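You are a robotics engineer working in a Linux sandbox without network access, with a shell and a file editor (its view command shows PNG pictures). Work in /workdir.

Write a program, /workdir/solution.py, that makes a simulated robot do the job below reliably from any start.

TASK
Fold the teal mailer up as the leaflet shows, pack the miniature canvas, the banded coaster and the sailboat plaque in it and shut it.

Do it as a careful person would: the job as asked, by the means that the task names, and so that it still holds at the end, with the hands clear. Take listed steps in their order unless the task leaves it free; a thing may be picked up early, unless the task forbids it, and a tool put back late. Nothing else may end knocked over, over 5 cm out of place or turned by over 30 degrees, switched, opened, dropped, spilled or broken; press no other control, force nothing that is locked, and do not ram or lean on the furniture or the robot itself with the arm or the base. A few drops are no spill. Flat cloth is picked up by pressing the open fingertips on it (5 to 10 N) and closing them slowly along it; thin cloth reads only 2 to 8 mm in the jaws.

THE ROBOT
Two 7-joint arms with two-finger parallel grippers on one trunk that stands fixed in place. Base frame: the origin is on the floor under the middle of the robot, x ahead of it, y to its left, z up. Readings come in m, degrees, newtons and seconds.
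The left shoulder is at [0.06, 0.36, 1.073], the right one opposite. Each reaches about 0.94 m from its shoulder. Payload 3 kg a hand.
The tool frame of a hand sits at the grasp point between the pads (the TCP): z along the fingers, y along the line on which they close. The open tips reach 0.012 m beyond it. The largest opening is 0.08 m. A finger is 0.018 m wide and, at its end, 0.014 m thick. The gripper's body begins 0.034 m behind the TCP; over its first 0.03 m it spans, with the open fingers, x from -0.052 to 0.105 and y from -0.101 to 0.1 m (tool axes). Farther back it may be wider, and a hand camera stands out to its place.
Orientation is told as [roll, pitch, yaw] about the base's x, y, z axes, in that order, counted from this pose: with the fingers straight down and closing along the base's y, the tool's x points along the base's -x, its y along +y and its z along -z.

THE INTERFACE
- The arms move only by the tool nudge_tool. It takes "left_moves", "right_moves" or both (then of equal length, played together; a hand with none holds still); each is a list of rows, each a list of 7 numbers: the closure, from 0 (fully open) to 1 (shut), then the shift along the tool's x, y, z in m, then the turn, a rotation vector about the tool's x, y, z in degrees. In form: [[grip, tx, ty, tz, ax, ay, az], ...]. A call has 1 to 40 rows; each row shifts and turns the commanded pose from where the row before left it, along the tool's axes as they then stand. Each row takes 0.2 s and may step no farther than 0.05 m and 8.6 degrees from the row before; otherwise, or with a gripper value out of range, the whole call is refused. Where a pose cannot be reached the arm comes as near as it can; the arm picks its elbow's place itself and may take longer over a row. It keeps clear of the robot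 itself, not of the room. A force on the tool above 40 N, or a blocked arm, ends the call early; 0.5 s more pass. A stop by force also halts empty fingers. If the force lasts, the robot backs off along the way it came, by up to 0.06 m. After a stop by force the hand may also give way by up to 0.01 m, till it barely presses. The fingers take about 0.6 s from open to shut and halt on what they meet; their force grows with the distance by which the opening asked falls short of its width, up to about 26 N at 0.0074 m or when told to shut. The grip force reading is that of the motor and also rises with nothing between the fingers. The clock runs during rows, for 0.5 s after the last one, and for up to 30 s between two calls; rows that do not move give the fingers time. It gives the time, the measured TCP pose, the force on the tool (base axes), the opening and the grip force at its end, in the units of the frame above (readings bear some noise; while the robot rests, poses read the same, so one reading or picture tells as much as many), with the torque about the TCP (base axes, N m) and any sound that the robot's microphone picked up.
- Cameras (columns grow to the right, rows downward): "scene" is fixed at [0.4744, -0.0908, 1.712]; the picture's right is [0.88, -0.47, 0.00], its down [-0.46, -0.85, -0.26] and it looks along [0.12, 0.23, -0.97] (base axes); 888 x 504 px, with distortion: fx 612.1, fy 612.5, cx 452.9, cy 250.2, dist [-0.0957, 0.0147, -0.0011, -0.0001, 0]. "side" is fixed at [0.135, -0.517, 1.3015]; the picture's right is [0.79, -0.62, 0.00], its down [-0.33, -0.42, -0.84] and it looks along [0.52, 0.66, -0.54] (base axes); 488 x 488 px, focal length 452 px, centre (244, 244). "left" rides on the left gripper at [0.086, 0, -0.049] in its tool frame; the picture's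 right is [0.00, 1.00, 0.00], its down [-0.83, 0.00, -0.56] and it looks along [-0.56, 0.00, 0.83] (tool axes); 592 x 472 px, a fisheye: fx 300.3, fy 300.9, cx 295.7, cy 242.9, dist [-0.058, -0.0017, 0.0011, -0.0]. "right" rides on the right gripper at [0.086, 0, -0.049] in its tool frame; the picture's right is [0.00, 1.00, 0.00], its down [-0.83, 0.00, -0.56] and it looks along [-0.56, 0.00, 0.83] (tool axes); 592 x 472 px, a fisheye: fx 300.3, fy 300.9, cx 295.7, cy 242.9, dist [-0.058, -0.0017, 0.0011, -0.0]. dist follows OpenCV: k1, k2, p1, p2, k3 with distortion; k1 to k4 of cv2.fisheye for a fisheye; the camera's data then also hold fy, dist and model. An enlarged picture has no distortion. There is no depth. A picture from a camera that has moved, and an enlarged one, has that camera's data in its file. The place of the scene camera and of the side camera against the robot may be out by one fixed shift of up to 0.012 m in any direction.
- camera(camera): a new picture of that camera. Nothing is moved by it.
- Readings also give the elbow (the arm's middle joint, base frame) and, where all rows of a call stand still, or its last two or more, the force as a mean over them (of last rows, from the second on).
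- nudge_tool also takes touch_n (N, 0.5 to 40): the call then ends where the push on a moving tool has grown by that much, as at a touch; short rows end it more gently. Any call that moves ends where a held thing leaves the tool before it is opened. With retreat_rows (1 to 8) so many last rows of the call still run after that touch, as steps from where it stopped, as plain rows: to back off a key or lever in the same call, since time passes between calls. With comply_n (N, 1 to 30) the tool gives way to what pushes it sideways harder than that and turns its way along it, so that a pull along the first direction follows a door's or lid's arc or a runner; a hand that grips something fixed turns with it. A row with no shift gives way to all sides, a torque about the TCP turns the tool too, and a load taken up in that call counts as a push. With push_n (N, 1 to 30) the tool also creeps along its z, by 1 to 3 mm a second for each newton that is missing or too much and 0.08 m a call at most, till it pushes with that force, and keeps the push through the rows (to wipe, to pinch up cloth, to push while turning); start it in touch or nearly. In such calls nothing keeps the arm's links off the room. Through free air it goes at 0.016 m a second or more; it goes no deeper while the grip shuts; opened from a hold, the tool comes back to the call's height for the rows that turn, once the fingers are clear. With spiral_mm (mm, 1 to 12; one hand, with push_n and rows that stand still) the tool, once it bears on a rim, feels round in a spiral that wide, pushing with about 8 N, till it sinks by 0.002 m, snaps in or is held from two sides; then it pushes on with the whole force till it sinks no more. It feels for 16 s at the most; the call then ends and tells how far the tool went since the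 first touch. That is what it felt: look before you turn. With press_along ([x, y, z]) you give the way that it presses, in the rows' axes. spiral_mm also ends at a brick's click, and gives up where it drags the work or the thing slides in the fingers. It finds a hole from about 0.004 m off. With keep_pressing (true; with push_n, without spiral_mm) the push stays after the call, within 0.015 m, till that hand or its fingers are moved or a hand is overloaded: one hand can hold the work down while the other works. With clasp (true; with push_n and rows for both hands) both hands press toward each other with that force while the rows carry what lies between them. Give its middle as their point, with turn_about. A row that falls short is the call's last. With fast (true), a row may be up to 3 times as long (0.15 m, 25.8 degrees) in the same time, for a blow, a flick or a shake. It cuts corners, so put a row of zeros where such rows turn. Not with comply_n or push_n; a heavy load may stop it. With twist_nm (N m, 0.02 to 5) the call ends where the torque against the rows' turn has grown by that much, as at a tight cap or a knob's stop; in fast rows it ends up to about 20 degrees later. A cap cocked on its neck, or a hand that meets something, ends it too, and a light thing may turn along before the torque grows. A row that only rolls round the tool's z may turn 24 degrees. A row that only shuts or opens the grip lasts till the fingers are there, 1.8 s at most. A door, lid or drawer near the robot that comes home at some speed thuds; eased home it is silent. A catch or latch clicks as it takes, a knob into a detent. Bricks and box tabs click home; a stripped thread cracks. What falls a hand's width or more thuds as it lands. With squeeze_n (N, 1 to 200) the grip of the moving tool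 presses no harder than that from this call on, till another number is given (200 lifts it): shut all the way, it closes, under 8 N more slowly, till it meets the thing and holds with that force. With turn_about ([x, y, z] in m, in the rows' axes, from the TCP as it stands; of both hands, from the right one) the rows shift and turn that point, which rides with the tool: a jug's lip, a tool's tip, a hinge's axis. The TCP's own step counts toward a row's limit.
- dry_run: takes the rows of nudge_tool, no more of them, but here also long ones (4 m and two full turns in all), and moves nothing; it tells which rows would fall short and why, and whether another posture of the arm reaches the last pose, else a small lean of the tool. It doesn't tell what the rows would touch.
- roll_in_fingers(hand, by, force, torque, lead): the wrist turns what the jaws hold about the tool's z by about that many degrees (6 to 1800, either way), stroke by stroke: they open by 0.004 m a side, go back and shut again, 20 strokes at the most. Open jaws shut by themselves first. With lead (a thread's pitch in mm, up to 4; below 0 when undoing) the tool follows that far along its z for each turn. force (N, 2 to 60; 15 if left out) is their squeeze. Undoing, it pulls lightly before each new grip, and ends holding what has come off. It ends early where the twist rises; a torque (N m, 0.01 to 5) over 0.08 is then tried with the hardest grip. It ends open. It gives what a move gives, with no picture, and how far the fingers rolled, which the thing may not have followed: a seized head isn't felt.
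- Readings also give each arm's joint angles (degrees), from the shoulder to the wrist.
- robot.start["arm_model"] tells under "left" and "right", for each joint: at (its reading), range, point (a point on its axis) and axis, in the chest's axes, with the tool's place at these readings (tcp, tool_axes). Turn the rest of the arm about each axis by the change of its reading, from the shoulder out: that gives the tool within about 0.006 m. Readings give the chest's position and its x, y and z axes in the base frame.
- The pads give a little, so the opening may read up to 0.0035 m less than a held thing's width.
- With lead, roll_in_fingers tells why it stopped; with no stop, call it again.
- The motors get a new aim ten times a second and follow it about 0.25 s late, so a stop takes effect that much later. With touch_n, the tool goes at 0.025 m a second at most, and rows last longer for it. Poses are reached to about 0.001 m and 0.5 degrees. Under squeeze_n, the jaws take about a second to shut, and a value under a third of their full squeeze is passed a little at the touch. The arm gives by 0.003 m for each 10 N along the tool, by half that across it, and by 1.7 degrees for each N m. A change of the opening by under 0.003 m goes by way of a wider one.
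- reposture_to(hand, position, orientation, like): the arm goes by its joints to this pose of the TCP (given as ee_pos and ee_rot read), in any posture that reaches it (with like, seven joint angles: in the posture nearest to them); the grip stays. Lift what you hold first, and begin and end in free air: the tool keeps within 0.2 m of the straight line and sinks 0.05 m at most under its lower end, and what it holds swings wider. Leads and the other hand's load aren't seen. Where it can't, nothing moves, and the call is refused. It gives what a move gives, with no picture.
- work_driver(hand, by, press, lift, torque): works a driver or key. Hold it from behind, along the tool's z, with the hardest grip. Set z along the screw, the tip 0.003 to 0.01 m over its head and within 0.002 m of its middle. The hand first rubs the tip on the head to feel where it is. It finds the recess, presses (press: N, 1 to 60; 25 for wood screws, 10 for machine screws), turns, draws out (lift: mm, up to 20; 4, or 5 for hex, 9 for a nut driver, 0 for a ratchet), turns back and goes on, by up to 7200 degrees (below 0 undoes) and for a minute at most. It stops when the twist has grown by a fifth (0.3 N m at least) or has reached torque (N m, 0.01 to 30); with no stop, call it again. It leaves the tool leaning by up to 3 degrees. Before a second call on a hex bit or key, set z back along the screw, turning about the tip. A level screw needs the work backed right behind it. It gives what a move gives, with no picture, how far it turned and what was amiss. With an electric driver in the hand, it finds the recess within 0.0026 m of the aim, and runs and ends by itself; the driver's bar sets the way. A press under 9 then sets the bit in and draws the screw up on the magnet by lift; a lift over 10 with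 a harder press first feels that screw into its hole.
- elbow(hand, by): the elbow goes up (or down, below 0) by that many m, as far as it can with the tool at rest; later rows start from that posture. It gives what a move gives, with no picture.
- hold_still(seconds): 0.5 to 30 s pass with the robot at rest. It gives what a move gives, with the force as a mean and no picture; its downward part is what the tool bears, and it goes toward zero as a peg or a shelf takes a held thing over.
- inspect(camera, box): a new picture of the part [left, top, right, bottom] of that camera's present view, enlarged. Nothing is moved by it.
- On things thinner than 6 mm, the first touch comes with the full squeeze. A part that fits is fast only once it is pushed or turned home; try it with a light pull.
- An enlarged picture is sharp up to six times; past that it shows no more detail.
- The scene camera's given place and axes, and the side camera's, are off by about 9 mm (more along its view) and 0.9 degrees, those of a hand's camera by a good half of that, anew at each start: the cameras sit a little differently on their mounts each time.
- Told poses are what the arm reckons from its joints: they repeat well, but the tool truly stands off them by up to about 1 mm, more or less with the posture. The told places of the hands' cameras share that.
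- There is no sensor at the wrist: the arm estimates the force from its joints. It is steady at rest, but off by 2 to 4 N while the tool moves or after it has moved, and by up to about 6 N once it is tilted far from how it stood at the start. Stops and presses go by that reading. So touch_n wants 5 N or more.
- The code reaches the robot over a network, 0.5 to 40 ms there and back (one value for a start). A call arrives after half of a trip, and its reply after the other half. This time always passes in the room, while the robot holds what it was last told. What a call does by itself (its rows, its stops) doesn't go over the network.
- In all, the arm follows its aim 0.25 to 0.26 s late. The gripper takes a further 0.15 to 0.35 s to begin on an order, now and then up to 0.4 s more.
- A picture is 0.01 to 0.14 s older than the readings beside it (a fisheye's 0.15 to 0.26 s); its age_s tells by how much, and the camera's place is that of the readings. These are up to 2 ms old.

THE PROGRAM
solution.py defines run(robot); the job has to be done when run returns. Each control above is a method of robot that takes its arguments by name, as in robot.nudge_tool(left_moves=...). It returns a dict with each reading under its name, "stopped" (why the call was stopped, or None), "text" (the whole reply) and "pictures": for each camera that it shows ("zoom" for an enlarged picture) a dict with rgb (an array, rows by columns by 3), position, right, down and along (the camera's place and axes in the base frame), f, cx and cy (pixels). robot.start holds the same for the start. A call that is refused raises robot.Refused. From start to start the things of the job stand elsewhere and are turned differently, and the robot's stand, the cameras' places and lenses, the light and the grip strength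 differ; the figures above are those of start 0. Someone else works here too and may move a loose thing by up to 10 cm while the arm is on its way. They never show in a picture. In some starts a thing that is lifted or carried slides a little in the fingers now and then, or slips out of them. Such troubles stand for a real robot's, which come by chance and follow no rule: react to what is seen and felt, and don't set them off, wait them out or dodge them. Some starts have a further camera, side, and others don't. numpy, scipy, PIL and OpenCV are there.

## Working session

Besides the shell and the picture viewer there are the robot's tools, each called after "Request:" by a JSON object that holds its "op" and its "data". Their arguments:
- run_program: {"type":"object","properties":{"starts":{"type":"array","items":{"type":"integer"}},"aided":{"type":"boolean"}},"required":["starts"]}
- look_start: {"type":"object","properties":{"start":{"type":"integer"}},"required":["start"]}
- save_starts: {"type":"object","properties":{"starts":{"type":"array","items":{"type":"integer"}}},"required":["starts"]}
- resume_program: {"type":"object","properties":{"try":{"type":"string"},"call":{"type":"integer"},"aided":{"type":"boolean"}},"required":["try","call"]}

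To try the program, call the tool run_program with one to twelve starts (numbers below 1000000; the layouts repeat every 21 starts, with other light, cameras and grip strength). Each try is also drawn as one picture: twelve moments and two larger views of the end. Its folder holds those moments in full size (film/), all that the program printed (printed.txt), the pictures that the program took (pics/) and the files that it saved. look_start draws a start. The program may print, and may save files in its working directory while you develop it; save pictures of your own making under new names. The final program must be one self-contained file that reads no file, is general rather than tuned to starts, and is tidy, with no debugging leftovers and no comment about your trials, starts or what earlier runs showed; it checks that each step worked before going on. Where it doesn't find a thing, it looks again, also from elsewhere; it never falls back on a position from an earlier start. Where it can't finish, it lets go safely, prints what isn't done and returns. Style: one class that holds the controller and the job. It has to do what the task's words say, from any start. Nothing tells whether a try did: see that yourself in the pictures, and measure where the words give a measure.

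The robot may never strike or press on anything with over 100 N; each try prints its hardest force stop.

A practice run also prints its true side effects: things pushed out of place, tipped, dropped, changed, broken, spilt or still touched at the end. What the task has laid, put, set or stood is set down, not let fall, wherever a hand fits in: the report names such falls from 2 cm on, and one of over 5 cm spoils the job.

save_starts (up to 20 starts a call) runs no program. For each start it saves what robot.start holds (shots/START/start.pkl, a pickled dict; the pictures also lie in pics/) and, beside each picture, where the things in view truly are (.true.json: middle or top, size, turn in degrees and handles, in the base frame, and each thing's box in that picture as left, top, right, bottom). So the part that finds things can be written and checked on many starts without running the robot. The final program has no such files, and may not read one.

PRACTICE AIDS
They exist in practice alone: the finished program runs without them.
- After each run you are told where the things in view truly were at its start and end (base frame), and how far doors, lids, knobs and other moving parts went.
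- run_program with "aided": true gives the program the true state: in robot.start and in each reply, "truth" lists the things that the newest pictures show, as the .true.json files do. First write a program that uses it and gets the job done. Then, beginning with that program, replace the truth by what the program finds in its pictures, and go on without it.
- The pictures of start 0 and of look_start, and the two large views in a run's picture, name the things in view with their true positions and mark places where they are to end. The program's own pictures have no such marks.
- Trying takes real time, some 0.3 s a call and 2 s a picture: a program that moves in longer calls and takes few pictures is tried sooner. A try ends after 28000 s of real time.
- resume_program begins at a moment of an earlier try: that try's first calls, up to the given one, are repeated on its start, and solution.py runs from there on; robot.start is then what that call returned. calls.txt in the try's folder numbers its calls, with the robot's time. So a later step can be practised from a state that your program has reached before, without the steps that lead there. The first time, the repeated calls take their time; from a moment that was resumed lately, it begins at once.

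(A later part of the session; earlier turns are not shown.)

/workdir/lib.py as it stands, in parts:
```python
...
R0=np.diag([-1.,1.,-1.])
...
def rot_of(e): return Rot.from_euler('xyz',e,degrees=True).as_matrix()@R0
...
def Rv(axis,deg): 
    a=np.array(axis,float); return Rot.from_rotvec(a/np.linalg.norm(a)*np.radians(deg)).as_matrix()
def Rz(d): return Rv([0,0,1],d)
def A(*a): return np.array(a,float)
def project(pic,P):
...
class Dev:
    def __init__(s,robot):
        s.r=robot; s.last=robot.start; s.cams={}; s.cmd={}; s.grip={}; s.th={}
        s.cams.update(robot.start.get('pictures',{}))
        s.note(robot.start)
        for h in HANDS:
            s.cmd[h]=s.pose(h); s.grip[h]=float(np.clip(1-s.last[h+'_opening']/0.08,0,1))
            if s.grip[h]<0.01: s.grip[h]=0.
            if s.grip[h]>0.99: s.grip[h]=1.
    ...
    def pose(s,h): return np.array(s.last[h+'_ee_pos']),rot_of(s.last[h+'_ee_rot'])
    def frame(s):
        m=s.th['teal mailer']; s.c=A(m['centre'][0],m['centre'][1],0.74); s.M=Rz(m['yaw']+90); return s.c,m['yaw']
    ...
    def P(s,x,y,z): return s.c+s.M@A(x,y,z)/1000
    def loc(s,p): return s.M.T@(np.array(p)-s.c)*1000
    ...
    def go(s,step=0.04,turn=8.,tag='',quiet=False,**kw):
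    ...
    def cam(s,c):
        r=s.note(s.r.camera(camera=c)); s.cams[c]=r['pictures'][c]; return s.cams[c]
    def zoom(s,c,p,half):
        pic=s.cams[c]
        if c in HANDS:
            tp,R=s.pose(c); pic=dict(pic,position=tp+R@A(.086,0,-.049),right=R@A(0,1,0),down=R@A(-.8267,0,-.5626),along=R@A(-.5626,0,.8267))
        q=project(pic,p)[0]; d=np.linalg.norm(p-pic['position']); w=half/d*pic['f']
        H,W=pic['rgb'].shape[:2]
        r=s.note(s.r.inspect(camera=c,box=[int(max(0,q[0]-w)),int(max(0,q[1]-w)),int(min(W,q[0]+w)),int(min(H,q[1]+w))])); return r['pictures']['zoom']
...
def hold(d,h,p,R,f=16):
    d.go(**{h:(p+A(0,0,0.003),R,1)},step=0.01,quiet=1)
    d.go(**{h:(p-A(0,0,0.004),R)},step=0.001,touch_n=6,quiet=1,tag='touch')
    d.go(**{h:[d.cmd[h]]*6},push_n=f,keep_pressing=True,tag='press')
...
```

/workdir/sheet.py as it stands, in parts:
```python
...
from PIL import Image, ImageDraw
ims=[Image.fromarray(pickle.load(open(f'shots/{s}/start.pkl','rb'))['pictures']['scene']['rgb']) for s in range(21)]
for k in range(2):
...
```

```bash
cd /workdir
cat > ortho.py <<'E'
from lib import *
import pickle
out=[]
for s in range(21):
    d=pickle.load(open(f'shots/{s}/start.pkl','rb')); pic=d['pictures']['scene']
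    X,Y=np.meshgrid(np.arange(1.0,0.2,-0.0025),np.arange(0.65,-0.4,-0.0025),indexing='ij')
    q=project(pic,np.c_[X.ravel(),Y.ravel(),0*X.ravel()+0.74]).reshape(X.shape+(2,)).astype(np.float32)
    im=cv2.remap(pic['rgb'],q[...,0],q[...,1],cv2.INTER_LINEAR)
    for x in np.arange(0.3,1,0.1):
        for y in np.arange(-0.3,0.65,0.1): cv2.circle(im,(int((0.65-y)/0.0025),int((1-x)/0.0025)),1 if abs(y)>0.01 and abs(x-0.5)>0.01 else 2,(255,0,255),-1)
    cv2.putText(im,str(s),(5,20),0,0.7,(255,255,0),2); out.append(im)
out=[out[i] for i in (0,1,2,3,4,5,6,7,9,10,12,14,15,16,18,19)]
cv2.imwrite('v/ortho.png',np.vstack([np.hstack(out[i:i+4]) for i in range(0,16,4)])[...,::-1])
E
python3 ortho.py
```

```text
(no output)
```

View /workdir/v/ortho.png

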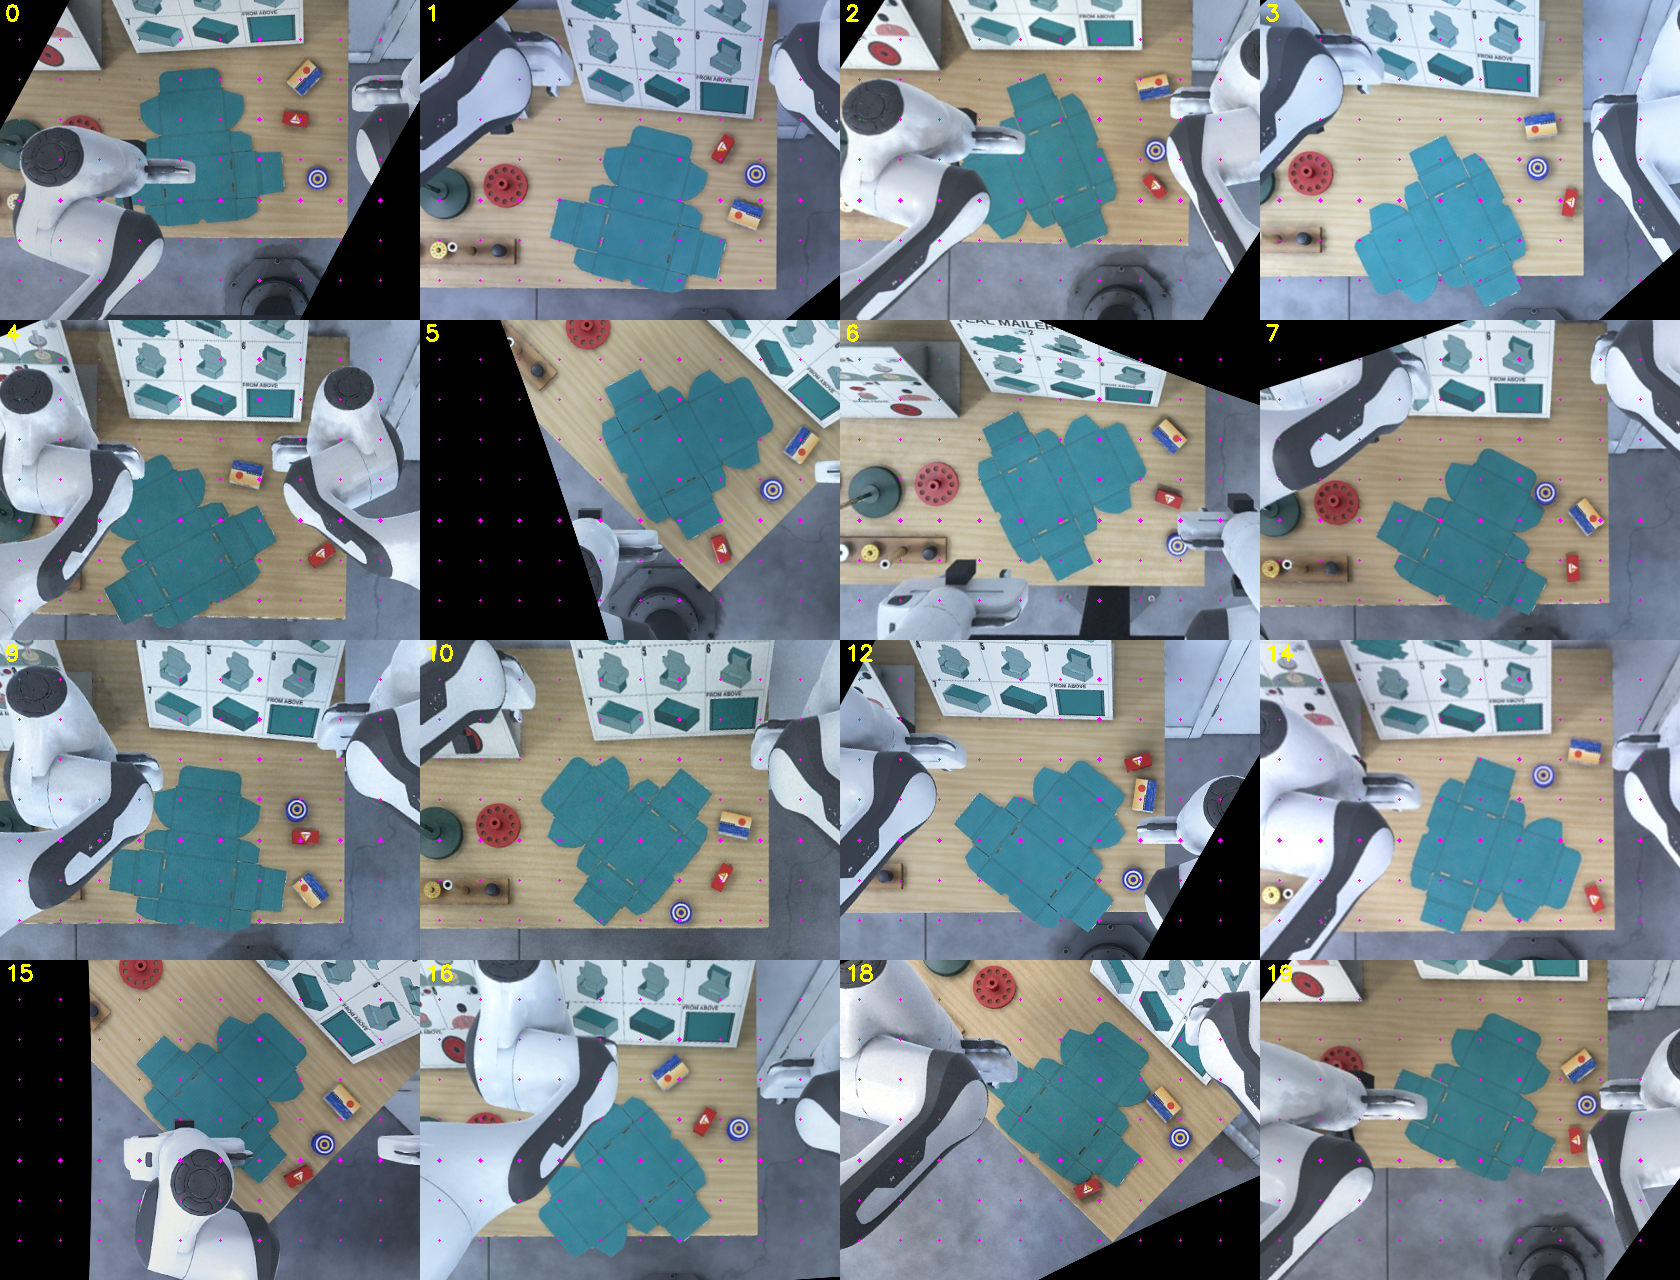

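```bash
cd /workdir
cat > solution.py <<'E'
import sys; sys.path.insert(0,'/workdir')
from lib import *
def run(robot):
    d=Dev(robot); d.frame(); d.M=np.eye(3)
    R=rot_of([0,0,-25])
    d.go(left=(d.P(0,0,40),R,0),tag='over',quiet=1)
    d.go(left=(d.P(0,0,19),R),step=0.01,quiet=1)
    d.go(left=(d.P(0,0,12),R),step=0.001,touch_n=5,tag='touch')
    p=d.pose('left')[0]-A(0,0,0.002)
    d.go(left=(p,R),tag='press')
    d.go(left=(p+A(0,0.06,0),rot_of([0,0,25])),tag='turn',step=0.01,turn=4)
    d.go(left=(p+A(-0.098,0.06,0),rot_of([0,0,25])),tag='drag',step=0.01)
    d.go(left=(p+A(-0.098,0.06,0.03),rot_of([0,0,25])),tag='up')
    d.cam('scene'); d.frame(); d.M=np.eye(3)
    RL=Rv([1,0,0],-20)@rot_of([0,0,-90])
    d.go(left=(d.P(-80,80,40),RL,1),right=(d.P(-165,-60,60),rot_of([0,0,90]),1),tag='over')
    hold(d,'left',d.P(-80,80,18),RL)
    d.cam('side')
    for z in (5,-5,-15,-25,-35):
        r=d.go(right=(d.P(-150,-60,z+8),rot_of([0,0,90])),step=0.005,touch_n=12,tag=f'down{z}')
        if r['stopped']: break
    d.zoom('side',d.P(-150,0,0),0.2)
    d.go(right=(d.P(-150,-60,60),rot_of([0,0,90])),tag='up')
E
```

```text
(no output)
```

Request:
{"op": "run_program", "data": {"starts": [16], "aided": true}}

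```text
start 16: the program ran to its end; ended at 25 s after 17 calls; force stops 0; side effects: mailer back is still touched; mailer lid is still touched; picture: runs/012_start16/film.png
truly, at the start (base frame, m): teal mailer middle [0.505, 0.123, 0.741], turned 40.0 degrees; miniature canvas middle [0.73, 0.046, 0.748], turned 128.0 degrees; teal mailer inside top [0.502, 0.126, 0.743], turned 40.0 degrees; banded coaster middle [0.589, -0.121, 0.748], turned 90.0 degrees; sailboat plaque middle [0.608, -0.039, 0.749], turned 149.0 degrees; teal mailer right back ear middle [0.538, 0.261, 0.741], turned to 0.0 degrees (shut 90.0, open 0.0); teal mailer right wall top middle [0.623, 0.223, 0.741], turned to 0.0 degrees (shut 90.0, open 0.0); teal mailer right outer wall middle [0.598, 0.202, 0.741], turned to -0.0 degrees (shut 90.0, open 0.0); teal mailer right inner wall middle [0.647, 0.243, 0.741], turned to 0.0 degrees (shut 90.0, open 0.0); teal mailer right lid wing middle [0.474, 0.32, 0.741], turned to 0.0 degrees (shut 90.0, open 0.0); teal mailer right front ear middle [0.647, 0.133, 0.741], turned to -0.0 degrees (shut 90.0, open 0.0); teal mailer back wall middle [0.45, 0.189, 0.741], turned to -0.0 degrees (shut 90.0, open 0.0); teal mailer left front ear middle [0.471, -0.015, 0.741], turned to -0.0 degrees (shut 90.0, open 0.0); teal mailer lid middle [0.396, 0.253, 0.741], turned to -0.0 degrees (shut 90.0, open 0.0); teal mailer front wall middle [0.56, 0.058, 0.741], turned to 0.0 degrees (shut 90.0, open 0.0); teal mailer tuck flap middle [0.344, 0.314, 0.741], turned to -0.0 degrees (shut 90.0, open 0.0)
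truly, at the end (base frame, m): teal mailer middle [0.459, 0.139, 0.742], turned 45.0 degrees; miniature canvas middle [0.73, 0.046, 0.748], turned 128.0 degrees; teal mailer inside top [0.457, 0.142, 0.743], turned 45.0 degrees; banded coaster middle [0.589, -0.121, 0.748], turned 90.0 degrees; sailboat plaque middle [0.608, -0.039, 0.749], turned 149.0 degrees; teal mailer back wall middle [0.399, 0.199, 0.742], turned to 0.0 degrees (shut 90.0, open 0.0); teal mailer lid middle [0.339, 0.258, 0.741], turned to 0.2 degrees (shut 90.0, open 0.0); teal mailer left back ear middle [0.319, 0.116, 0.741], turned to -0.1 degrees (shut 90.0, open 0.0); teal mailer left wall top middle [0.351, 0.029, 0.742], turned to 0.8 degrees (shut 90.0, open 0.0); teal mailer left outer wall middle [0.373, 0.052, 0.742], turned to -0.2 degrees (shut 90.0, open 0.0); teal mailer left inner wall middle [0.328, 0.006, 0.742], turned to 0.0 degrees (shut 90.0, open 0.0); teal mailer left lid wing middle [0.266, 0.185, 0.741], turned to 0.1 degrees (shut 90.0, open 0.0); teal mailer right lid wing middle [0.411, 0.332, 0.742], turned to 0.2 degrees (shut 90.0, open 0.0); teal mailer right back ear middle [0.48, 0.28, 0.742], turned to 0.2 degrees (shut 90.0, open 0.0); teal mailer tuck flap middle [0.282, 0.314, 0.742], turned to -0.0 degrees (shut 90.0, open 0.0); teal mailer left front ear middle [0.439, -0.002, 0.742], turned to 0.0 degrees (shut 90.0, open 0.0)
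truly, parts that move: teal mailer right back ear turns from 90 (shut) to 0 (open) degrees: 0 at the start, 0 to 0.2 on the way, 0.2 at the end; teal mailer right wall top turns from 90 (shut) to 0 (open) degrees: 0 at the start, 0 to 0 on the way, 0 at the end; teal mailer right outer wall turns from 90 (shut) to 0 (open) degrees: -0 at the start, -0 to -0 on the way, 0 at the end; teal mailer right inner wall turns from 90 (shut) to 0 (open) degrees: 0 at the start, 0 to 0 on the way, -0 at the end; teal mailer right lid wing turns from 90 (shut) to 0 (open) degrees: 0 at the start, 0 to 0.2 on the way, 0.2 at the end; teal mailer right front ear turns from 90 (shut) to 0 (open) degrees: -0 at the start, -0 to -0 on the way, 0 at the end; teal mailer back wall turns from 90 (shut) to 0 (open) degrees: -0 at the start, -0 to 0.5 on the way, 0 at the end; teal mailer left front ear turns from 90 (shut) to 0 (open) degrees: -0 at the start, -0 to -0 on the way, 0 at the end
[5.3] touch | L [0.1, -0.1, 15.7] err [0.1, -0.1, 3.7] 0.1d F [-2.2, -0.2, 0.5] op 79.9 stopped in row 7 (left hand): the force on the tool changed by as much as was asked; the commanded pose now li | M [0.0, 0.0, 1.0] yaw 40.0 tilt 0
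[6.0] press | L [0.2, -0.2, 15.7] err [0.1, -0.1, 2.0] 0.0d F [-3.7, 0.9, 4.4] op 79.9 | M [0.0, 0.0, 1.0] yaw 40.0 tilt 0
[9.1] turn | L [0.2, 59.0, 15.5] err [0.1, -0.9, 1.8] 0.1d F [-0.8, -5.6, 5.9] op 79.9 | M [-1.0, 17.0, 1.0] yaw 44.0 tilt 0
[11.6] drag | L [-97.6, 60.3, 15.5] err [0.3, 0.4, 1.8] 0.1d F [3.2, 2.4, 5.7] op 79.9 | M [-45.0, 16.0, 1.0] yaw 45.0 tilt 0
[12.3] up | L [-98.8, 60.2, 42.5] err [-0.9, 0.3, -1.2] 0.1d F [-0.9, -0.1, -2.5] op 79.9 | M [-46.0, 16.0, 2.0] yaw 45.0 tilt 0
[15.9] over | L [-80.5, 79.2, 39.3] err [-0.5, -0.8, -0.7] 0.7d F [-2.0, 0.5, -1.2] op 0.0 | R [-165.4, -60.1, 59.2] err [-0.4, -0.1, -0.8] 0.3d F [1.2, -1.2, 1.2] op 0.0 | M [0.0, 0.0, 2.0] yaw 45.0 tilt 0
[18.5] touch | L [-80.0, 79.4, 17.7] err [0.0, -0.6, 3.7] 0.4d F [-1.6, -0.2, 1.4] op 0.0 stopped in row 6 (left hand): the force on the tool changed by as much as was asked; the commanded pose now li | M [0.0, 0.0, 2.0] yaw 45.0 tilt 0
[20.2] press | L [-80.1, 79.3, 17.4] err [-0.1, -0.1, -0.3] 0.3d F [-1.7, 2.0, 16.0] op 0.0 | M [0.0, 0.0, 2.0] yaw 45.0 tilt 0
[22.8] down5 | R [-151.9, -60.6, 14.6] err [-1.9, -0.6, 1.6] 0.2d F [-5.8, -3.1, 7.8] op 0.0 Lo=-1 eLB=-1 lid=1 | M [0.0, 0.0, 3.0] yaw 45.0 tilt 1
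[23.8] down-5 | R [-151.1, -60.3, 14.7] err [-1.1, -0.3, 11.7] 0.2d F [-2.8, -2.8, 8.2] op 0.0 stopped in row 2 (right hand): the force on the tool changed by as much as was asked; the commanded pose now l Lo=-1 Lt=1 eLB=-1 lid=1 | M [0.0, 0.0, 4.0] yaw 45.0 tilt 1
[24.9] up | R [-149.1, -60.7, 57.8] err [0.9, -0.7, -2.2] 0.1d F [0.3, -0.4, 1.5] op 0.0 Lt=1 | M [0.0, 0.0, 2.0] yaw 45.0 tilt 0
```

```bash
cd /workdir; cat > solution.py <<'E'
import sys; sys.path.insert(0,'/workdir')
from lib import *
def run(robot):
    d=Dev(robot); d.frame()
    def drag(xy,R,g,pen,moves,z=15.7):
        d.frame()
        d.go(left=(d.P(*xy,40),R,g),quiet=1)
        d.go(left=(d.P(*xy,z+2),R),step=0.008,quiet=1)
        d.go(left=(d.P(*xy,z-pen),R),step=0.0012,tag='press')
        for dx,dy,a in moves:
            d.go(left=(d.P(xy[0]+dx,xy[1]+dy,z-pen),Rz(a)@R),step=0.004,turn=2,tag=f'mv {dx,dy,a}')
        p,R=d.cmd['left']; d.go(left=(p+A(0,0,0.03),R),quiet=1)
    R=d.M@R0
    drag((0,0),R,1,6,[(0,-30,0),(0,0,0)])
    drag((0,0),R,0,3,[(0,-30,0),(0,0,0)])
    drag((0,0),R,0,7,[(0,0,15)])
    drag((0,186),Rz(-90)@R,0.05,5,[(0,-20,0),(0,-20,-10)])
    drag((0,0),Rv([0,1,0],25)@R,1,5,[(0,-30,0),(0,0,0)],17.8)
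E
```

```text
(no output)
```

Request:
{"op": "run_program", "data": {"starts": [8], "aided": true}}

```text
start 8: the program ran to its end; ended at 44 s after 29 calls; force stops 3, the hardest at 40 N; side effects: none; picture: runs/013_start8/film.png
truly, at the start (base frame, m): teal mailer middle [0.504, 0.18, 0.741], turned -89.0 degrees; miniature canvas middle [0.714, -0.089, 0.748], turned -118.0 degrees; teal mailer inside top [0.508, 0.181, 0.743], turned -89.0 degrees; banded coaster middle [0.514, -0.156, 0.748], turned 57.0 degrees; sailboat plaque middle [0.439, -0.141, 0.749], turned -77.0 degrees; teal mailer left back ear middle [0.586, 0.297, 0.741], turned to 0.0 degrees (shut 90.0, open 0.0); teal mailer left lid wing middle [0.672, 0.286, 0.741], turned to 0.0 degrees (shut 90.0, open 0.0); teal mailer back wall middle [0.589, 0.182, 0.741], turned to -0.0 degrees (shut 90.0, open 0.0); teal mailer left outer wall middle [0.502, 0.303, 0.741], turned to -0.0 degrees (shut 90.0, open 0.0); teal mailer lid middle [0.673, 0.183, 0.741], turned to -0.0 degrees (shut 90.0, open 0.0); teal mailer left wall top middle [0.501, 0.335, 0.741], turned to 0.0 degrees (shut 90.0, open 0.0); teal mailer left inner wall middle [0.501, 0.367, 0.741], turned to 0.0 degrees (shut 90.0, open 0.0); holed disc middle [0.635, 0.459, 0.75], turned -90.0 degrees; teal mailer tuck flap middle [0.753, 0.184, 0.741], turned to -0.0 degrees (shut 90.0, open 0.0); teal mailer right inner wall middle [0.507, -0.006, 0.741], turned to 0.0 degrees (shut 90.0, open 0.0); teal mailer left front ear middle [0.418, 0.294, 0.741], turned to -0.0 degrees (shut 90.0, open 0.0)
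truly, at the end (base frame, m): teal mailer middle [0.484, 0.157, 0.742], turned -95.0 degrees; miniature canvas middle [0.714, -0.089, 0.748], turned -118.0 degrees; teal mailer inside top [0.488, 0.156, 0.743], turned -95.0 degrees; banded coaster middle [0.514, -0.156, 0.748], turned 57.0 degrees; sailboat plaque middle [0.439, -0.141, 0.749], turned -77.0 degrees; teal mailer front wall middle [0.399, 0.164, 0.742], turned to 0.1 degrees (shut 90.0, open 0.0); teal mailer back wall middle [0.569, 0.149, 0.741], turned to 0.0 degrees (shut 90.0, open 0.0); teal mailer left outer wall middle [0.495, 0.279, 0.742], turned to 0.0 degrees (shut 90.0, open 0.0); teal mailer right outer wall middle [0.473, 0.035, 0.742], turned to 0.0 degrees (shut 90.0, open 0.0); teal mailer left front ear middle [0.411, 0.279, 0.742], turned to 0.0 degrees (shut 90.0, open 0.0); teal mailer right front ear middle [0.39, 0.05, 0.742], turned to 0.0 degrees (shut 90.0, open 0.0); teal mailer left back ear middle [0.578, 0.263, 0.742], turned to 0.0 degrees (shut 90.0, open 0.0); teal mailer right back ear middle [0.557, 0.035, 0.742], turned to 0.0 degrees (shut 90.0, open 0.0); teal mailer left wall top middle [0.498, 0.311, 0.742], turned to -0.2 degrees (shut 90.0, open 0.0); teal mailer right wall top middle [0.47, 0.002, 0.742], turned to 0.0 degrees (shut 90.0, open 0.0); teal mailer lid middle [0.653, 0.141, 0.742], turned to 0.0 degrees (shut 90.0, open 0.0)
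truly, parts that move: teal mailer left back ear turns from 90 (shut) to 0 (open) degrees: 0 at the start, 0 to 0 on the way, 0 at the end; teal mailer left lid wing turns from 90 (shut) to 0 (open) degrees: 0 at the start, 0 to 0 on the way, 0 at the end; teal mailer back wall turns from 90 (shut) to 0 (open) degrees: -0 at the start, -0 to -0 on the way, 0 at the end; teal mailer left outer wall turns from 90 (shut) to 0 (open) degrees: -0 at the start, -0 to -0 on the way, 0 at the end; teal mailer lid turns from 90 (shut) to 0 (open) degrees: -0 at the start, -0 to -0 on the way, 0 at the end; teal mailer left wall top turns from 90 (shut) to 0 (open) degrees: 0 at the start, -0.3 to 0 on the way, -0.2 at the end; teal mailer left inner wall turns from 90 (shut) to 0 (open) degrees: 0 at the start, 0 to 0.4 on the way, 0.2 at the end; teal mailer tuck flap turns from 90 (shut) to 0 (open) degrees: -0 at the start, -0 to -0 on the way, -0 at the end
[5.4] press | L [0.2, -0.4, 15.5] err [0.2, -0.4, 5.8] 0.2d F [-6.3, 1.6, 13.0] op 0.0 | M [0.0, 0.0, 1.0] yaw -89.0 tilt 0
[6.5] mv (0, -30, 0) | L [2.0, -5.0, 15.6] err [2.0, 25.0, 5.9] 0.2d F [-1.2, -1.1, -0.3] op 0.0 stopped in row 3 (left hand): the force on the tool passed its limit at 40 N (the readings are from after the  | M [1.0, -3.0, 1.0] yaw -89.0 tilt 0
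[7.6] mv (0, 0, 0) | L [0.9, -2.0, 15.6] err [0.9, -2.0, 5.9] 0.5d F [1.6, -5.2, 14.4] op 0.0 | M [1.0, -1.0, 1.0] yaw -89.0 tilt 0
[12.5] press | L [-0.7, 0.7, 15.3] err [-0.7, 0.7, 2.6] 0.2d F [-2.4, 0.7, 8.2] op 80.0 | M [0.0, 0.0, 1.0] yaw -89.0 tilt 0
[13.9] mv (0, -30, 0) | L [-0.8, -8.8, 15.6] err [-0.8, 21.2, 2.9] 0.2d F [0.7, 1.7, 0.4] op 80.0 stopped in row 5 (left hand): the force on the tool passed its limit at 40 N (the readings are from after the  | M [1.0, -4.0, 1.0] yaw -89.0 tilt 0
[15.0] mv (0, 0, 0) | L [1.0, -1.1, 15.6] err [1.0, -1.1, 2.9] 0.1d F [-1.4, -4.2, 6.9] op 79.7 | M [1.0, -1.0, 1.0] yaw -89.0 tilt 0
[19.8] press | L [1.2, 0.3, 15.5] err [1.2, 0.3, 6.8] 0.3d F [-2.6, 1.7, 15.1] op 80.0 | M [0.0, 0.0, 1.0] yaw -89.0 tilt 0
[22.0] mv (0, 0, 15) | L [3.1, -0.1, 15.7] err [3.1, -0.1, 7.0] 1.0d F [-1.0, -0.1, 15.9] op 79.7 | M [-0.0, -1.0, 1.0] yaw -88.0 tilt 0
[22.7]  | L [2.9, -0.3, 15.9] err [2.9, -0.3, -22.8] 1.0d F [-0.1, 0.0, 1.2] op 80.0 stopped in row 1 (left hand): the force on the tool passed its limit at 40 N (the readings are from after the  | M [-0.0, -1.0, 1.0] yaw -88.0 tilt 0
[29.0] press | L [0.7, 185.8, 15.5] err [0.7, -0.2, 4.8] 0.3d F [-1.9, 2.1, 14.9] op 76.0 | M [0.0, 0.0, 2.0] yaw -88.0 tilt 0
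[30.6] mv (0, -20, 0) | L [1.6, 168.5, 15.5] err [1.6, 2.5, 4.8] 0.5d F [-0.9, 7.9, 15.3] op 76.0 | M [1.0, -17.0, 2.0] yaw -88.0 tilt 0
[32.1] mv (0, -20, -10) | L [2.0, 165.2, 15.5] err [2.0, -0.8, 4.8] 0.8d F [-1.1, -2.1, 13.7] op 76.0 | M [-23.0, -18.0, 2.0] yaw -95.0 tilt 0
[39.0] press | L [0.2, 0.0, 17.9] err [0.2, 0.0, 5.1] 0.1d F [-4.9, 1.2, 16.9] op 0.0 | M [0.0, 0.0, 1.0] yaw -95.0 tilt 0
[41.1] mv (0, -30, 0) | L [2.5, -27.6, 18.0] err [2.5, 2.4, 5.2] 0.5d F [0.4, 8.1, 17.8] op 0.0 | M [2.0, -21.0, 1.0] yaw -95.0 tilt 0
[43.2] mv (0, 0, 0) | L [2.1, -3.8, 17.9] err [2.1, -3.8, 5.1] 0.5d F [-0.6, -7.7, 17.8] op 0.0 | M [2.0, -3.0, 1.0] yaw -95.0 tilt 0
```

```bash
cd /workdir
cat >> lib.py <<'E'
def drag(d,h,xy,yaw_tool,c1,dyaw,f=10,tilt=15):
    d.frame(); c0,M0=d.c.copy(),d.M.copy()
    Rl=rot_of([0,0,yaw_tool])@Rv([0,1,0],tilt)
    def pose(s,z):
        M=Rz(dyaw*s)@M0; c=c0+(A(*c1,0.74)-c0)*s
        return c+M@A(*xy,z)/1000,M@Rl,0.05
    d.go(**{h:pose(0,40)},quiet=1); d.go(**{h:pose(0,20)},step=0.01,quiet=1)
    d.go(**{h:pose(0,12)},step=0.001,touch_n=5,quiet=1)
    z=d.loc(d.pose(h)[0])[2]
    n=int(max(np.linalg.norm(pose(1,z)[0]-pose(0,z)[0])/0.008,abs(dyaw)/2))+1
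    d.go(**{h:[pose(0,z)]*4+[pose(s,z) for s in np.linspace(0,1,n+1)[1:]]},push_n=f,tag='drag')
    p,R=d.cmd[h]; d.go(**{h:[(p+A(0,0,0.004),R),(p+A(0,0,0.04),R)]},tag='up')
E
cat > solution.py <<'E'
import sys; sys.path.insert(0,'/workdir')
from lib import *
def run(robot):
    d=Dev(robot)
    drag(d,'left',(0,-186),-90-90+90-0,(0.40,0.15),50) if False else drag(d,'left',(0,-186),-90,(0.40,0.15),50)
    d.cam('scene'); d.frame(); d.M=np.eye(3)
    RL=Rv([1,0,0],-20)@rot_of([0,0,-90])
    d.go(left=(d.P(-70,80,60),RL,1),right=(d.P(-165,-60,60),rot_of([0,0,90]),1),tag='over')
    hold(d,'left',d.P(-70,80,18),RL)
    d.cam('side')
    for z in (5,-5,-15,-25,-35):
        r=d.go(right=(d.P(-155,-60,z+8),rot_of([0,0,90])),step=0.004,touch_n=12,tag=f'down{z}')
        if r['stopped']: break
    d.zoom('side',d.P(-150,0,0),0.2)
    d.go(right=(d.P(-150,-60,60),rot_of([0,0,90])),tag='up')
E
sed -i 's/drag(d,.left.,(0,-186),-90-90+90-0,(0.40,0.15),50) if False else //' solution.py
```

```text
(no output)
```

Request:
{"op": "run_program", "data": {"starts": [16], "aided": true}}

```text
start 16: the program ran to its end; ended at 28 s after 15 calls; force stops 0; side effects: mailer back is still touched; picture: runs/014_start16/film.png
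truly, at the start (base frame, m): teal mailer middle [0.505, 0.123, 0.741], turned 40.0 degrees; miniature canvas middle [0.73, 0.046, 0.748], turned 128.0 degrees; teal mailer inside top [0.502, 0.126, 0.743], turned 40.0 degrees; banded coaster middle [0.589, -0.121, 0.748], turned 90.0 degrees; sailboat plaque middle [0.608, -0.039, 0.749], turned 149.0 degrees; teal mailer right back ear middle [0.538, 0.261, 0.741], turned to 0.0 degrees (shut 90.0, open 0.0); teal mailer right wall top middle [0.623, 0.223, 0.741], turned to 0.0 degrees (shut 90.0, open 0.0); teal mailer right outer wall middle [0.598, 0.202, 0.741], turned to -0.0 degrees (shut 90.0, open 0.0); teal mailer right inner wall middle [0.647, 0.243, 0.741], turned to 0.0 degrees (shut 90.0, open 0.0); teal mailer right lid wing middle [0.474, 0.32, 0.741], turned to 0.0 degrees (shut 90.0, open 0.0); teal mailer right front ear middle [0.647, 0.133, 0.741], turned to -0.0 degrees (shut 90.0, open 0.0); teal mailer back wall middle [0.45, 0.189, 0.741], turned to -0.0 degrees (shut 90.0, open 0.0); teal mailer left front ear middle [0.471, -0.015, 0.741], turned to -0.0 degrees (shut 90.0, open 0.0); teal mailer lid middle [0.396, 0.253, 0.741], turned to -0.0 degrees (shut 90.0, open 0.0); teal mailer front wall middle [0.56, 0.058, 0.741], turned to 0.0 degrees (shut 90.0, open 0.0); teal mailer tuck flap middle [0.344, 0.314, 0.741], turned to -0.0 degrees (shut 90.0, open 0.0)
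truly, at the end (base frame, m): teal mailer middle [0.413, 0.162, 0.742], turned 78.0 degrees; miniature canvas middle [0.73, 0.046, 0.748], turned 128.0 degrees; teal mailer inside top [0.409, 0.163, 0.743], turned 78.0 degrees; banded coaster middle [0.589, -0.121, 0.748], turned 90.0 degrees; sailboat plaque middle [0.608, -0.039, 0.749], turned 149.0 degrees; teal mailer right back ear middle [0.355, 0.292, 0.742], turned to 1.4 degrees (shut 90.0, open 0.0); teal mailer back wall middle [0.329, 0.18, 0.741], turned to -0.1 degrees (shut 90.0, open 0.0); teal mailer left lid wing middle [0.224, 0.097, 0.741], turned to -1.5 degrees (shut 90.0, open 0.0); teal mailer left back ear middle [0.306, 0.068, 0.742], turned to 0.9 degrees (shut 90.0, open 0.0); teal mailer right lid wing middle [0.268, 0.299, 0.741], turned to 0.1 degrees (shut 90.0, open 0.0); teal mailer lid middle [0.247, 0.198, 0.741], turned to 0.1 degrees (shut 90.0, open 0.0); teal mailer right outer wall middle [0.439, 0.282, 0.742], turned to 0.0 degrees (shut 90.0, open 0.0); teal mailer right wall top middle [0.446, 0.313, 0.742], turned to -0.4 degrees (shut 90.0, open 0.0); teal mailer left outer wall middle [0.386, 0.042, 0.742], turned to 0.2 degrees (shut 90.0, open 0.0); teal mailer right inner wall middle [0.452, 0.344, 0.742], turned to 0.4 degrees (shut 90.0, open 0.0); teal mailer tuck flap middle [0.169, 0.215, 0.742], turned to 1.4 degrees (shut 90.0, open 0.0)
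truly, parts that move: teal mailer right back ear turns from 90 (shut) to 0 (open) degrees: 0 at the start, 0 to 1.4 on the way, 1.4 at the end; teal mailer right wall top turns from 90 (shut) to 0 (open) degrees: 0 at the start, -0.4 to 0 on the way, -0.4 at the end; teal mailer right outer wall turns from 90 (shut) to 0 (open) degrees: -0 at the start, -0.1 to -0 on the way, 0 at the end; teal mailer right inner wall turns from 90 (shut) to 0 (open) degrees: 0 at the start, 0 to 0.4 on the way, 0.4 at the end; teal mailer right lid wing turns from 90 (shut) to 0 (open) degrees: 0 at the start, 0 to 0.1 on the way, 0.1 at the end; teal mailer right front ear turns from 90 (shut) to 0 (open) degrees: -0 at the start, -0 to -0 on the way, 0 at the end; teal mailer back wall turns from 90 (shut) to 0 (open) degrees: -0 at the start, -0.5 to -0 on the way, -0.1 at the end; teal mailer left front ear turns from 90 (shut) to 0 (open) degrees: -0 at the start, -0 to -0 on the way, -0 at the end
[4.2]  | L [-0.1, -185.8, 17.4] err [-0.1, 0.2, 5.4] 0.2d F [0.5, 2.6, -0.1] op 75.9 stopped in row 4 (left hand): the force on the tool changed by as much as was asked; the commanded pose now li | M [0.0, 0.0, 2.0] yaw 40.0 tilt 0
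[12.3] drag | L [228.0, -58.6, 15.7] err [-2.7, -2.1, -1.7] 1.6d F [-5.1, -2.2, 11.4] op 76.9 | M [89.0, 45.0, 2.0] yaw 78.0 tilt 0
[13.2] up | L [230.6, -55.5, 49.8] err [2.6, 3.1, -5.9] 1.4d F [-0.6, 1.4, -3.8] op 75.9 | M [90.0, 46.0, 2.0] yaw 78.0 tilt 0
[18.4] over | L [-72.5, 79.6, 56.2] err [-2.5, -0.4, -3.8] 1.0d F [-0.7, -0.6, -0.4] op 0.0 | R [-165.2, -59.9, 59.6] err [-0.2, 0.1, -0.4] 0.3d F [-0.2, 0.3, 2.2] op 0.0 | M [1.0, 0.0, 2.0] yaw 78.0 tilt 0
[20.7] touch | L [-73.7, 79.9, 17.9] err [-3.7, -0.1, 3.9] 1.2d F [-2.0, 0.1, 3.0] op 0.0 stopped in row 3 (left hand): the force on the tool changed by as much as was asked; the commanded pose now li | M [1.0, 0.0, 2.0] yaw 78.0 tilt 0
[22.4] press | L [-73.7, 79.6, 17.5] err [0.0, -0.3, -0.4] 0.4d F [-2.9, 5.3, 14.3] op 0.0 | M [1.0, 0.0, 2.0] yaw 78.0 tilt 0
[25.6] down5 | R [-155.5, -60.8, 14.7] err [-0.5, -0.8, 1.7] 0.2d F [-1.2, -3.5, 8.1] op 0.0 eRB=1 tuck=1 | M [1.0, 0.0, 2.0] yaw 78.0 tilt 0
[27.0] down-5 | R [-155.5, -60.8, 12.4] err [-0.5, -0.8, 9.4] 0.1d F [-1.8, -4.5, 8.5] op 0.0 stopped in row 3 (right hand): the force on the tool changed by as much as was asked; the commanded pose now l eLB=1 eRB=1 lid=4 wL=-2 tuck=3 | M [0.0, 0.0, 6.0] yaw 78.0 tilt 3
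[27.9] up | R [-149.7, -59.7, 56.1] err [0.3, 0.3, -3.9] 0.3d F [1.5, -1.3, 1.1] op 0.0 eLB=1 eRB=1 wL=-2 tuck=1 | M [1.0, 0.0, 2.0] yaw 78.0 tilt 0
```

```bash
cd /workdir; ls runs/014_start16/pics runs/014_start16/film; python3 -c "
from PIL import Image
import glob
a=Image.open(glob.glob('runs/014_start16/pics/*zoom.png')[0]); b=Image.open(sorted(glob.glob('runs/014_start16/film/*'))[-2])
W=Image.new('RGB',(a.width+b.width,max(a.height,b.height)));W.paste(a,(0,0));W.paste(b,(a.width,0));W.save('v/a.png')"
```

```text
runs/014_start16/film:
00_0s.png
01_0s.png
02_12s.png
03_12s.png
04_13s.png
05_13s.png
06_18s.png
07_18s.png
08_26s.png
09_26s.png
10_28s.png
11_28s.png

runs/014_start16/pics:
000_left.json
000_left.png
000_right.json
000_right.png
000_scene.json
000_scene.png
000_side.json
000_side.png
007_scene.json
007_scene.png
013_side.json
013_side.png
017_zoom.json
017_zoom.png
```

View /workdir/v/a.png

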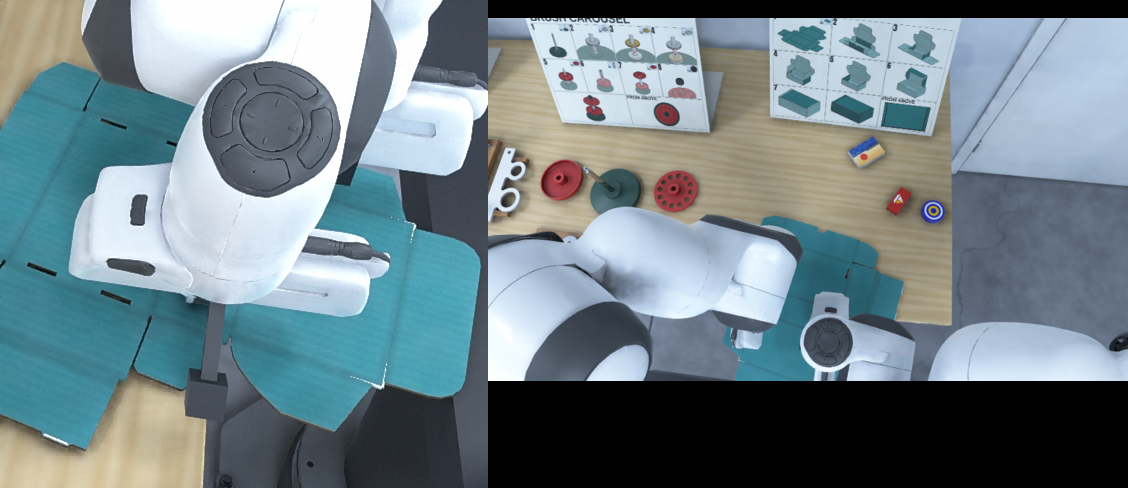

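```bash
cd /workdir
python3 - <<'E'
s=open('lib.py').read()
s=s.replace("d.go(**{h:[(p+A(0,0,0.004),R),(p+A(0,0,0.04),R)]},tag='up')","d.go(**{h:[(p+A(0,0,0.004),R),(p+A(0,0,0.04),R),(p+A(0,0,0.04),R)]},tag='up'); d.cmd[h]=d.pose(h)")
open('lib.py','w').write(s)
E
cat > solution.py <<'E'
import sys; sys.path.insert(0,'/workdir')
from lib import *
def run(robot):
    d=Dev(robot)
    drag(d,'left',(0,-186),-90,(0.485,0.12),75,f=14)
    d.cam('scene'); d.frame()
    RL=Rv([1,0,0],-20)@rot_of([0,0,-90])
    d.go(left=(d.P(20,-80,60),RL,1),right=(d.P(175,60,60),rot_of([0,0,90]),1),tag='over')
    hold(d,'left',d.P(20,-80,18),RL)
    d.cam('scene')
    for z in (5,-5,-15,-25,-40):
        r=d.go(right=(d.P(175,60,z+8),rot_of([0,0,90])),step=0.004,touch_n=8,tag=f'down{z}')
        if r['stopped']: break
    d.cam('scene')
    d.go(right=(d.P(175,60,60),rot_of([0,0,90])),tag='up')
E
```

```text
(no output)
```

Request:
{"op": "run_program", "data": {"starts": [2], "aided": true}}

```text
start 2: the program ran to its end; ended at 33 s after 19 calls; force stops 0; side effects: mailer right side is still touched; picture: runs/015_start2/film.png
truly, at the start (base frame, m): teal mailer middle [0.585, 0.11, 0.741], turned 23.0 degrees; miniature canvas middle [0.769, -0.124, 0.748], turned -76.0 degrees; teal mailer inside top [0.584, 0.114, 0.743], turned 23.0 degrees; banded coaster middle [0.613, -0.133, 0.748], turned 173.0 degrees; sailboat plaque middle [0.525, -0.132, 0.749], turned 41.0 degrees; teal mailer back wall middle [0.552, 0.189, 0.741], turned to -0.0 degrees (shut 90.0, open 0.0); teal mailer right back ear middle [0.659, 0.232, 0.741], turned to 0.0 degrees (shut 90.0, open 0.0); teal mailer lid middle [0.52, 0.267, 0.741], turned to -0.0 degrees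 (shut 90.0, open 0.0); teal mailer right lid wing middle [0.615, 0.307, 0.741], turned to 0.0 degrees (shut 90.0, open 0.0); teal mailer right outer wall middle [0.698, 0.157, 0.741], turned to -0.0 degrees (shut 90.0, open 0.0); teal mailer left back ear middle [0.447, 0.144, 0.741], turned to 0.0 degrees (shut 90.0, open 0.0); teal mailer right wall top middle [0.728, 0.17, 0.741], turned to 0.0 degrees (shut 90.0, open 0.0); teal mailer left lid wing middle [0.424, 0.228, 0.741], turned to 0.0 degrees (shut 90.0, open 0.0); teal mailer tuck flap middle [0.489, 0.341, 0.741], turned to -0.0 degrees (shut 90.0, open 0.0); teal mailer front wall middle [0.618, 0.032, 0.741], turned to 0.0 degrees (shut 90.0, open 0.0); teal mailer left outer wall middle [0.472, 0.063, 0.741], turned to -0.0 degrees (shut 90.0, open 0.0)
truly, at the end (base frame, m): teal mailer middle [0.467, 0.143, 0.741], turned 76.0 degrees; miniature canvas middle [0.769, -0.124, 0.748], turned -76.0 degrees; teal mailer inside top [0.463, 0.144, 0.743], turned 76.0 degrees; banded coaster middle [0.613, -0.133, 0.748], turned 173.0 degrees; sailboat plaque middle [0.525, -0.132, 0.749], turned 41.0 degrees; teal mailer right outer wall middle [0.496, 0.262, 0.741], turned to -0.0 degrees (shut 90.0, open 0.0); teal mailer right wall top middle [0.504, 0.293, 0.741], turned to 0.3 degrees (shut 90.0, open 0.0); teal mailer right back ear middle [0.413, 0.274, 0.741], turned to 0.0 degrees (shut 90.0, open 0.0); teal mailer right inner wall middle [0.512, 0.324, 0.742], turned to 0.2 degrees (shut 90.0, open 0.0); teal mailer right front ear middle [0.576, 0.234, 0.742], turned to 0.0 degrees (shut 90.0, open 0.0); teal mailer back wall middle [0.384, 0.163, 0.741], turned to 0.0 degrees (shut 90.0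, open 0.0); teal mailer right lid wing middle [0.326, 0.284, 0.741], turned to 0.1 degrees (shut 90.0, open 0.0); teal mailer front wall middle [0.55, 0.123, 0.742], turned to 0.2 degrees (shut 90.0, open 0.0); teal mailer left inner wall middle [0.423, -0.039, 0.742], turned to 0.0 degrees (shut 90.0, open 0.0); teal mailer left wall top middle [0.431, -0.008, 0.742], turned to 0.0 degrees (shut 90.0, open 0.0); teal mailer lid middle [0.303, 0.183, 0.741], turned to -0.6 degrees (shut 90.0, open 0.0)
truly, parts that move: teal mailer back wall turns from 90 (shut) to 0 (open) degrees: -0 at the start, -0.2 to -0 on the way, 0 at the end; teal mailer right back ear turns from 90 (shut) to 0 (open) degrees: 0 at the start, -0.4 to 0 on the way, 0 at the end; teal mailer lid turns from 90 (shut) to 0 (open) degrees: -0 at the start, -0.6 to -0 on the way, -0.6 at the end; teal mailer right lid wing turns from 90 (shut) to 0 (open) degrees: 0 at the start, 0 to 0.2 on the way, 0.1 at the end; teal mailer right outer wall turns from 90 (shut) to 0 (open) degrees: -0 at the start, -0.3 to -0 on the way, -0 at the end; teal mailer left back ear turns from 90 (shut) to 0 (open) degrees: 0 at the start, 0 to 0 on the way, 0 at the end; teal mailer right wall top turns from 90 (shut) to 0 (open) degrees: 0 at the start, -0.1 to 0.3 on the way, 0.3 at the end; teal mailer left lid wing turns from 90 (shut) to 0 (open) degrees: 0 at the start, 0 to 0 on the way, 0 at the end
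[5.1]  | L [-0.9, -186.1, 17.1] err [-0.9, -0.1, 5.1] 0.2d F [0.7, 0.0, -0.3] op 76.0 stopped in row 6 (left hand): the force on the tool changed by as much as was asked; the commanded pose now li | M [-0.0, -1.0, 2.0] yaw 23.0 tilt 0
[15.2] drag | L [228.0, 36.8, 16.6] err [0.1, -3.2, -0.5] 0.5d F [-3.5, -6.5, 16.9] op 75.7 lid=-1 | M [76.0, 95.0, 2.0] yaw 76.0 tilt 0
[16.3] up | L [229.4, 42.1, 50.0] err [1.4, 5.3, -6.6] 0.5d F [-1.4, -2.0, 0.2] op 76.0 lid=-1 | M [76.0, 96.0, 2.0] yaw 76.0 tilt 0
[19.5] over | L [36.0, -123.2, 54.4] err [16.0, -43.2, -5.6] 98.7d F [-0.2, -0.4, -0.4] op 0.0 | R [-66.5, 214.1, 164.8] err [-241.5, 154.1, 104.8] 49.2d F [0.4, -0.8, -0.3] op 0.0 left hand out of reach, approached as far as the arm can: row 10 (row 10: joint 7 at its end (1 is at the shou lid=-1 | M [0.0, 0.0, 2.0] yaw 76.0 tilt 0
[22.4] touch | L [20.4, -113.4, 18.3] err [0.4, -33.4, 4.3] 98.7d F [-0.8, -0.2, 1.2] op 0.0 stopped in row 5 (left hand): the force on the tool changed by as much as was asked; the commanded pose now li lid=-1 | M [0.0, 0.0, 1.0] yaw 76.0 tilt 0
[24.1] press | L [20.3, -113.3, 16.6] err [-0.1, 0.1, -1.7] 0.2d F [2.4, -1.1, 15.1] op 0.0 lid=-1 | M [0.0, 0.0, 1.0] yaw 76.0 tilt 0
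[27.1] down5 | R [-66.3, 214.3, 118.1] err [-241.3, 154.3, 105.1] 49.2d F [0.1, -0.9, 1.3] op 0.0 | M [0.0, 0.0, 1.0] yaw 76.0 tilt 0
[28.2] down-5 | R [-66.5, 214.5, 108.0] err [-241.5, 154.5, 105.0] 49.2d F [0.1, -1.4, -0.1] op 0.0 | M [0.0, 0.0, 1.0] yaw 76.0 tilt 0
[29.4] down-15 | R [-66.0, 214.3, 98.4] err [-241.0, 154.3, 105.4] 49.2d F [-0.1, -0.9, 1.2] op 0.0 | M [0.0, 0.0, 1.0] yaw 76.0 tilt 0
[30.5] down-25 | R [-66.5, 214.0, 88.2] err [-241.5, 154.0, 105.2] 49.2d F [-0.4, -1.3, 0.8] op 0.0 | M [0.0, 0.0, 1.0] yaw 76.0 tilt 0
[31.9] down-40 | R [-65.9, 214.6, 73.5] err [-240.9, 154.6, 105.5] 49.2d F [-0.2, -1.4, 1.4] op 0.0 | M [0.0, 0.0, 1.0] yaw 76.0 tilt 0
[33.1] up | R [-66.3, 214.1, 165.6] err [-241.3, 154.1, 105.6] 49.2d F [0.2, -0.9, -2.0] op 0.0 lid=-1 | M [0.0, 0.0, 1.0] yaw 76.0 tilt 0
```

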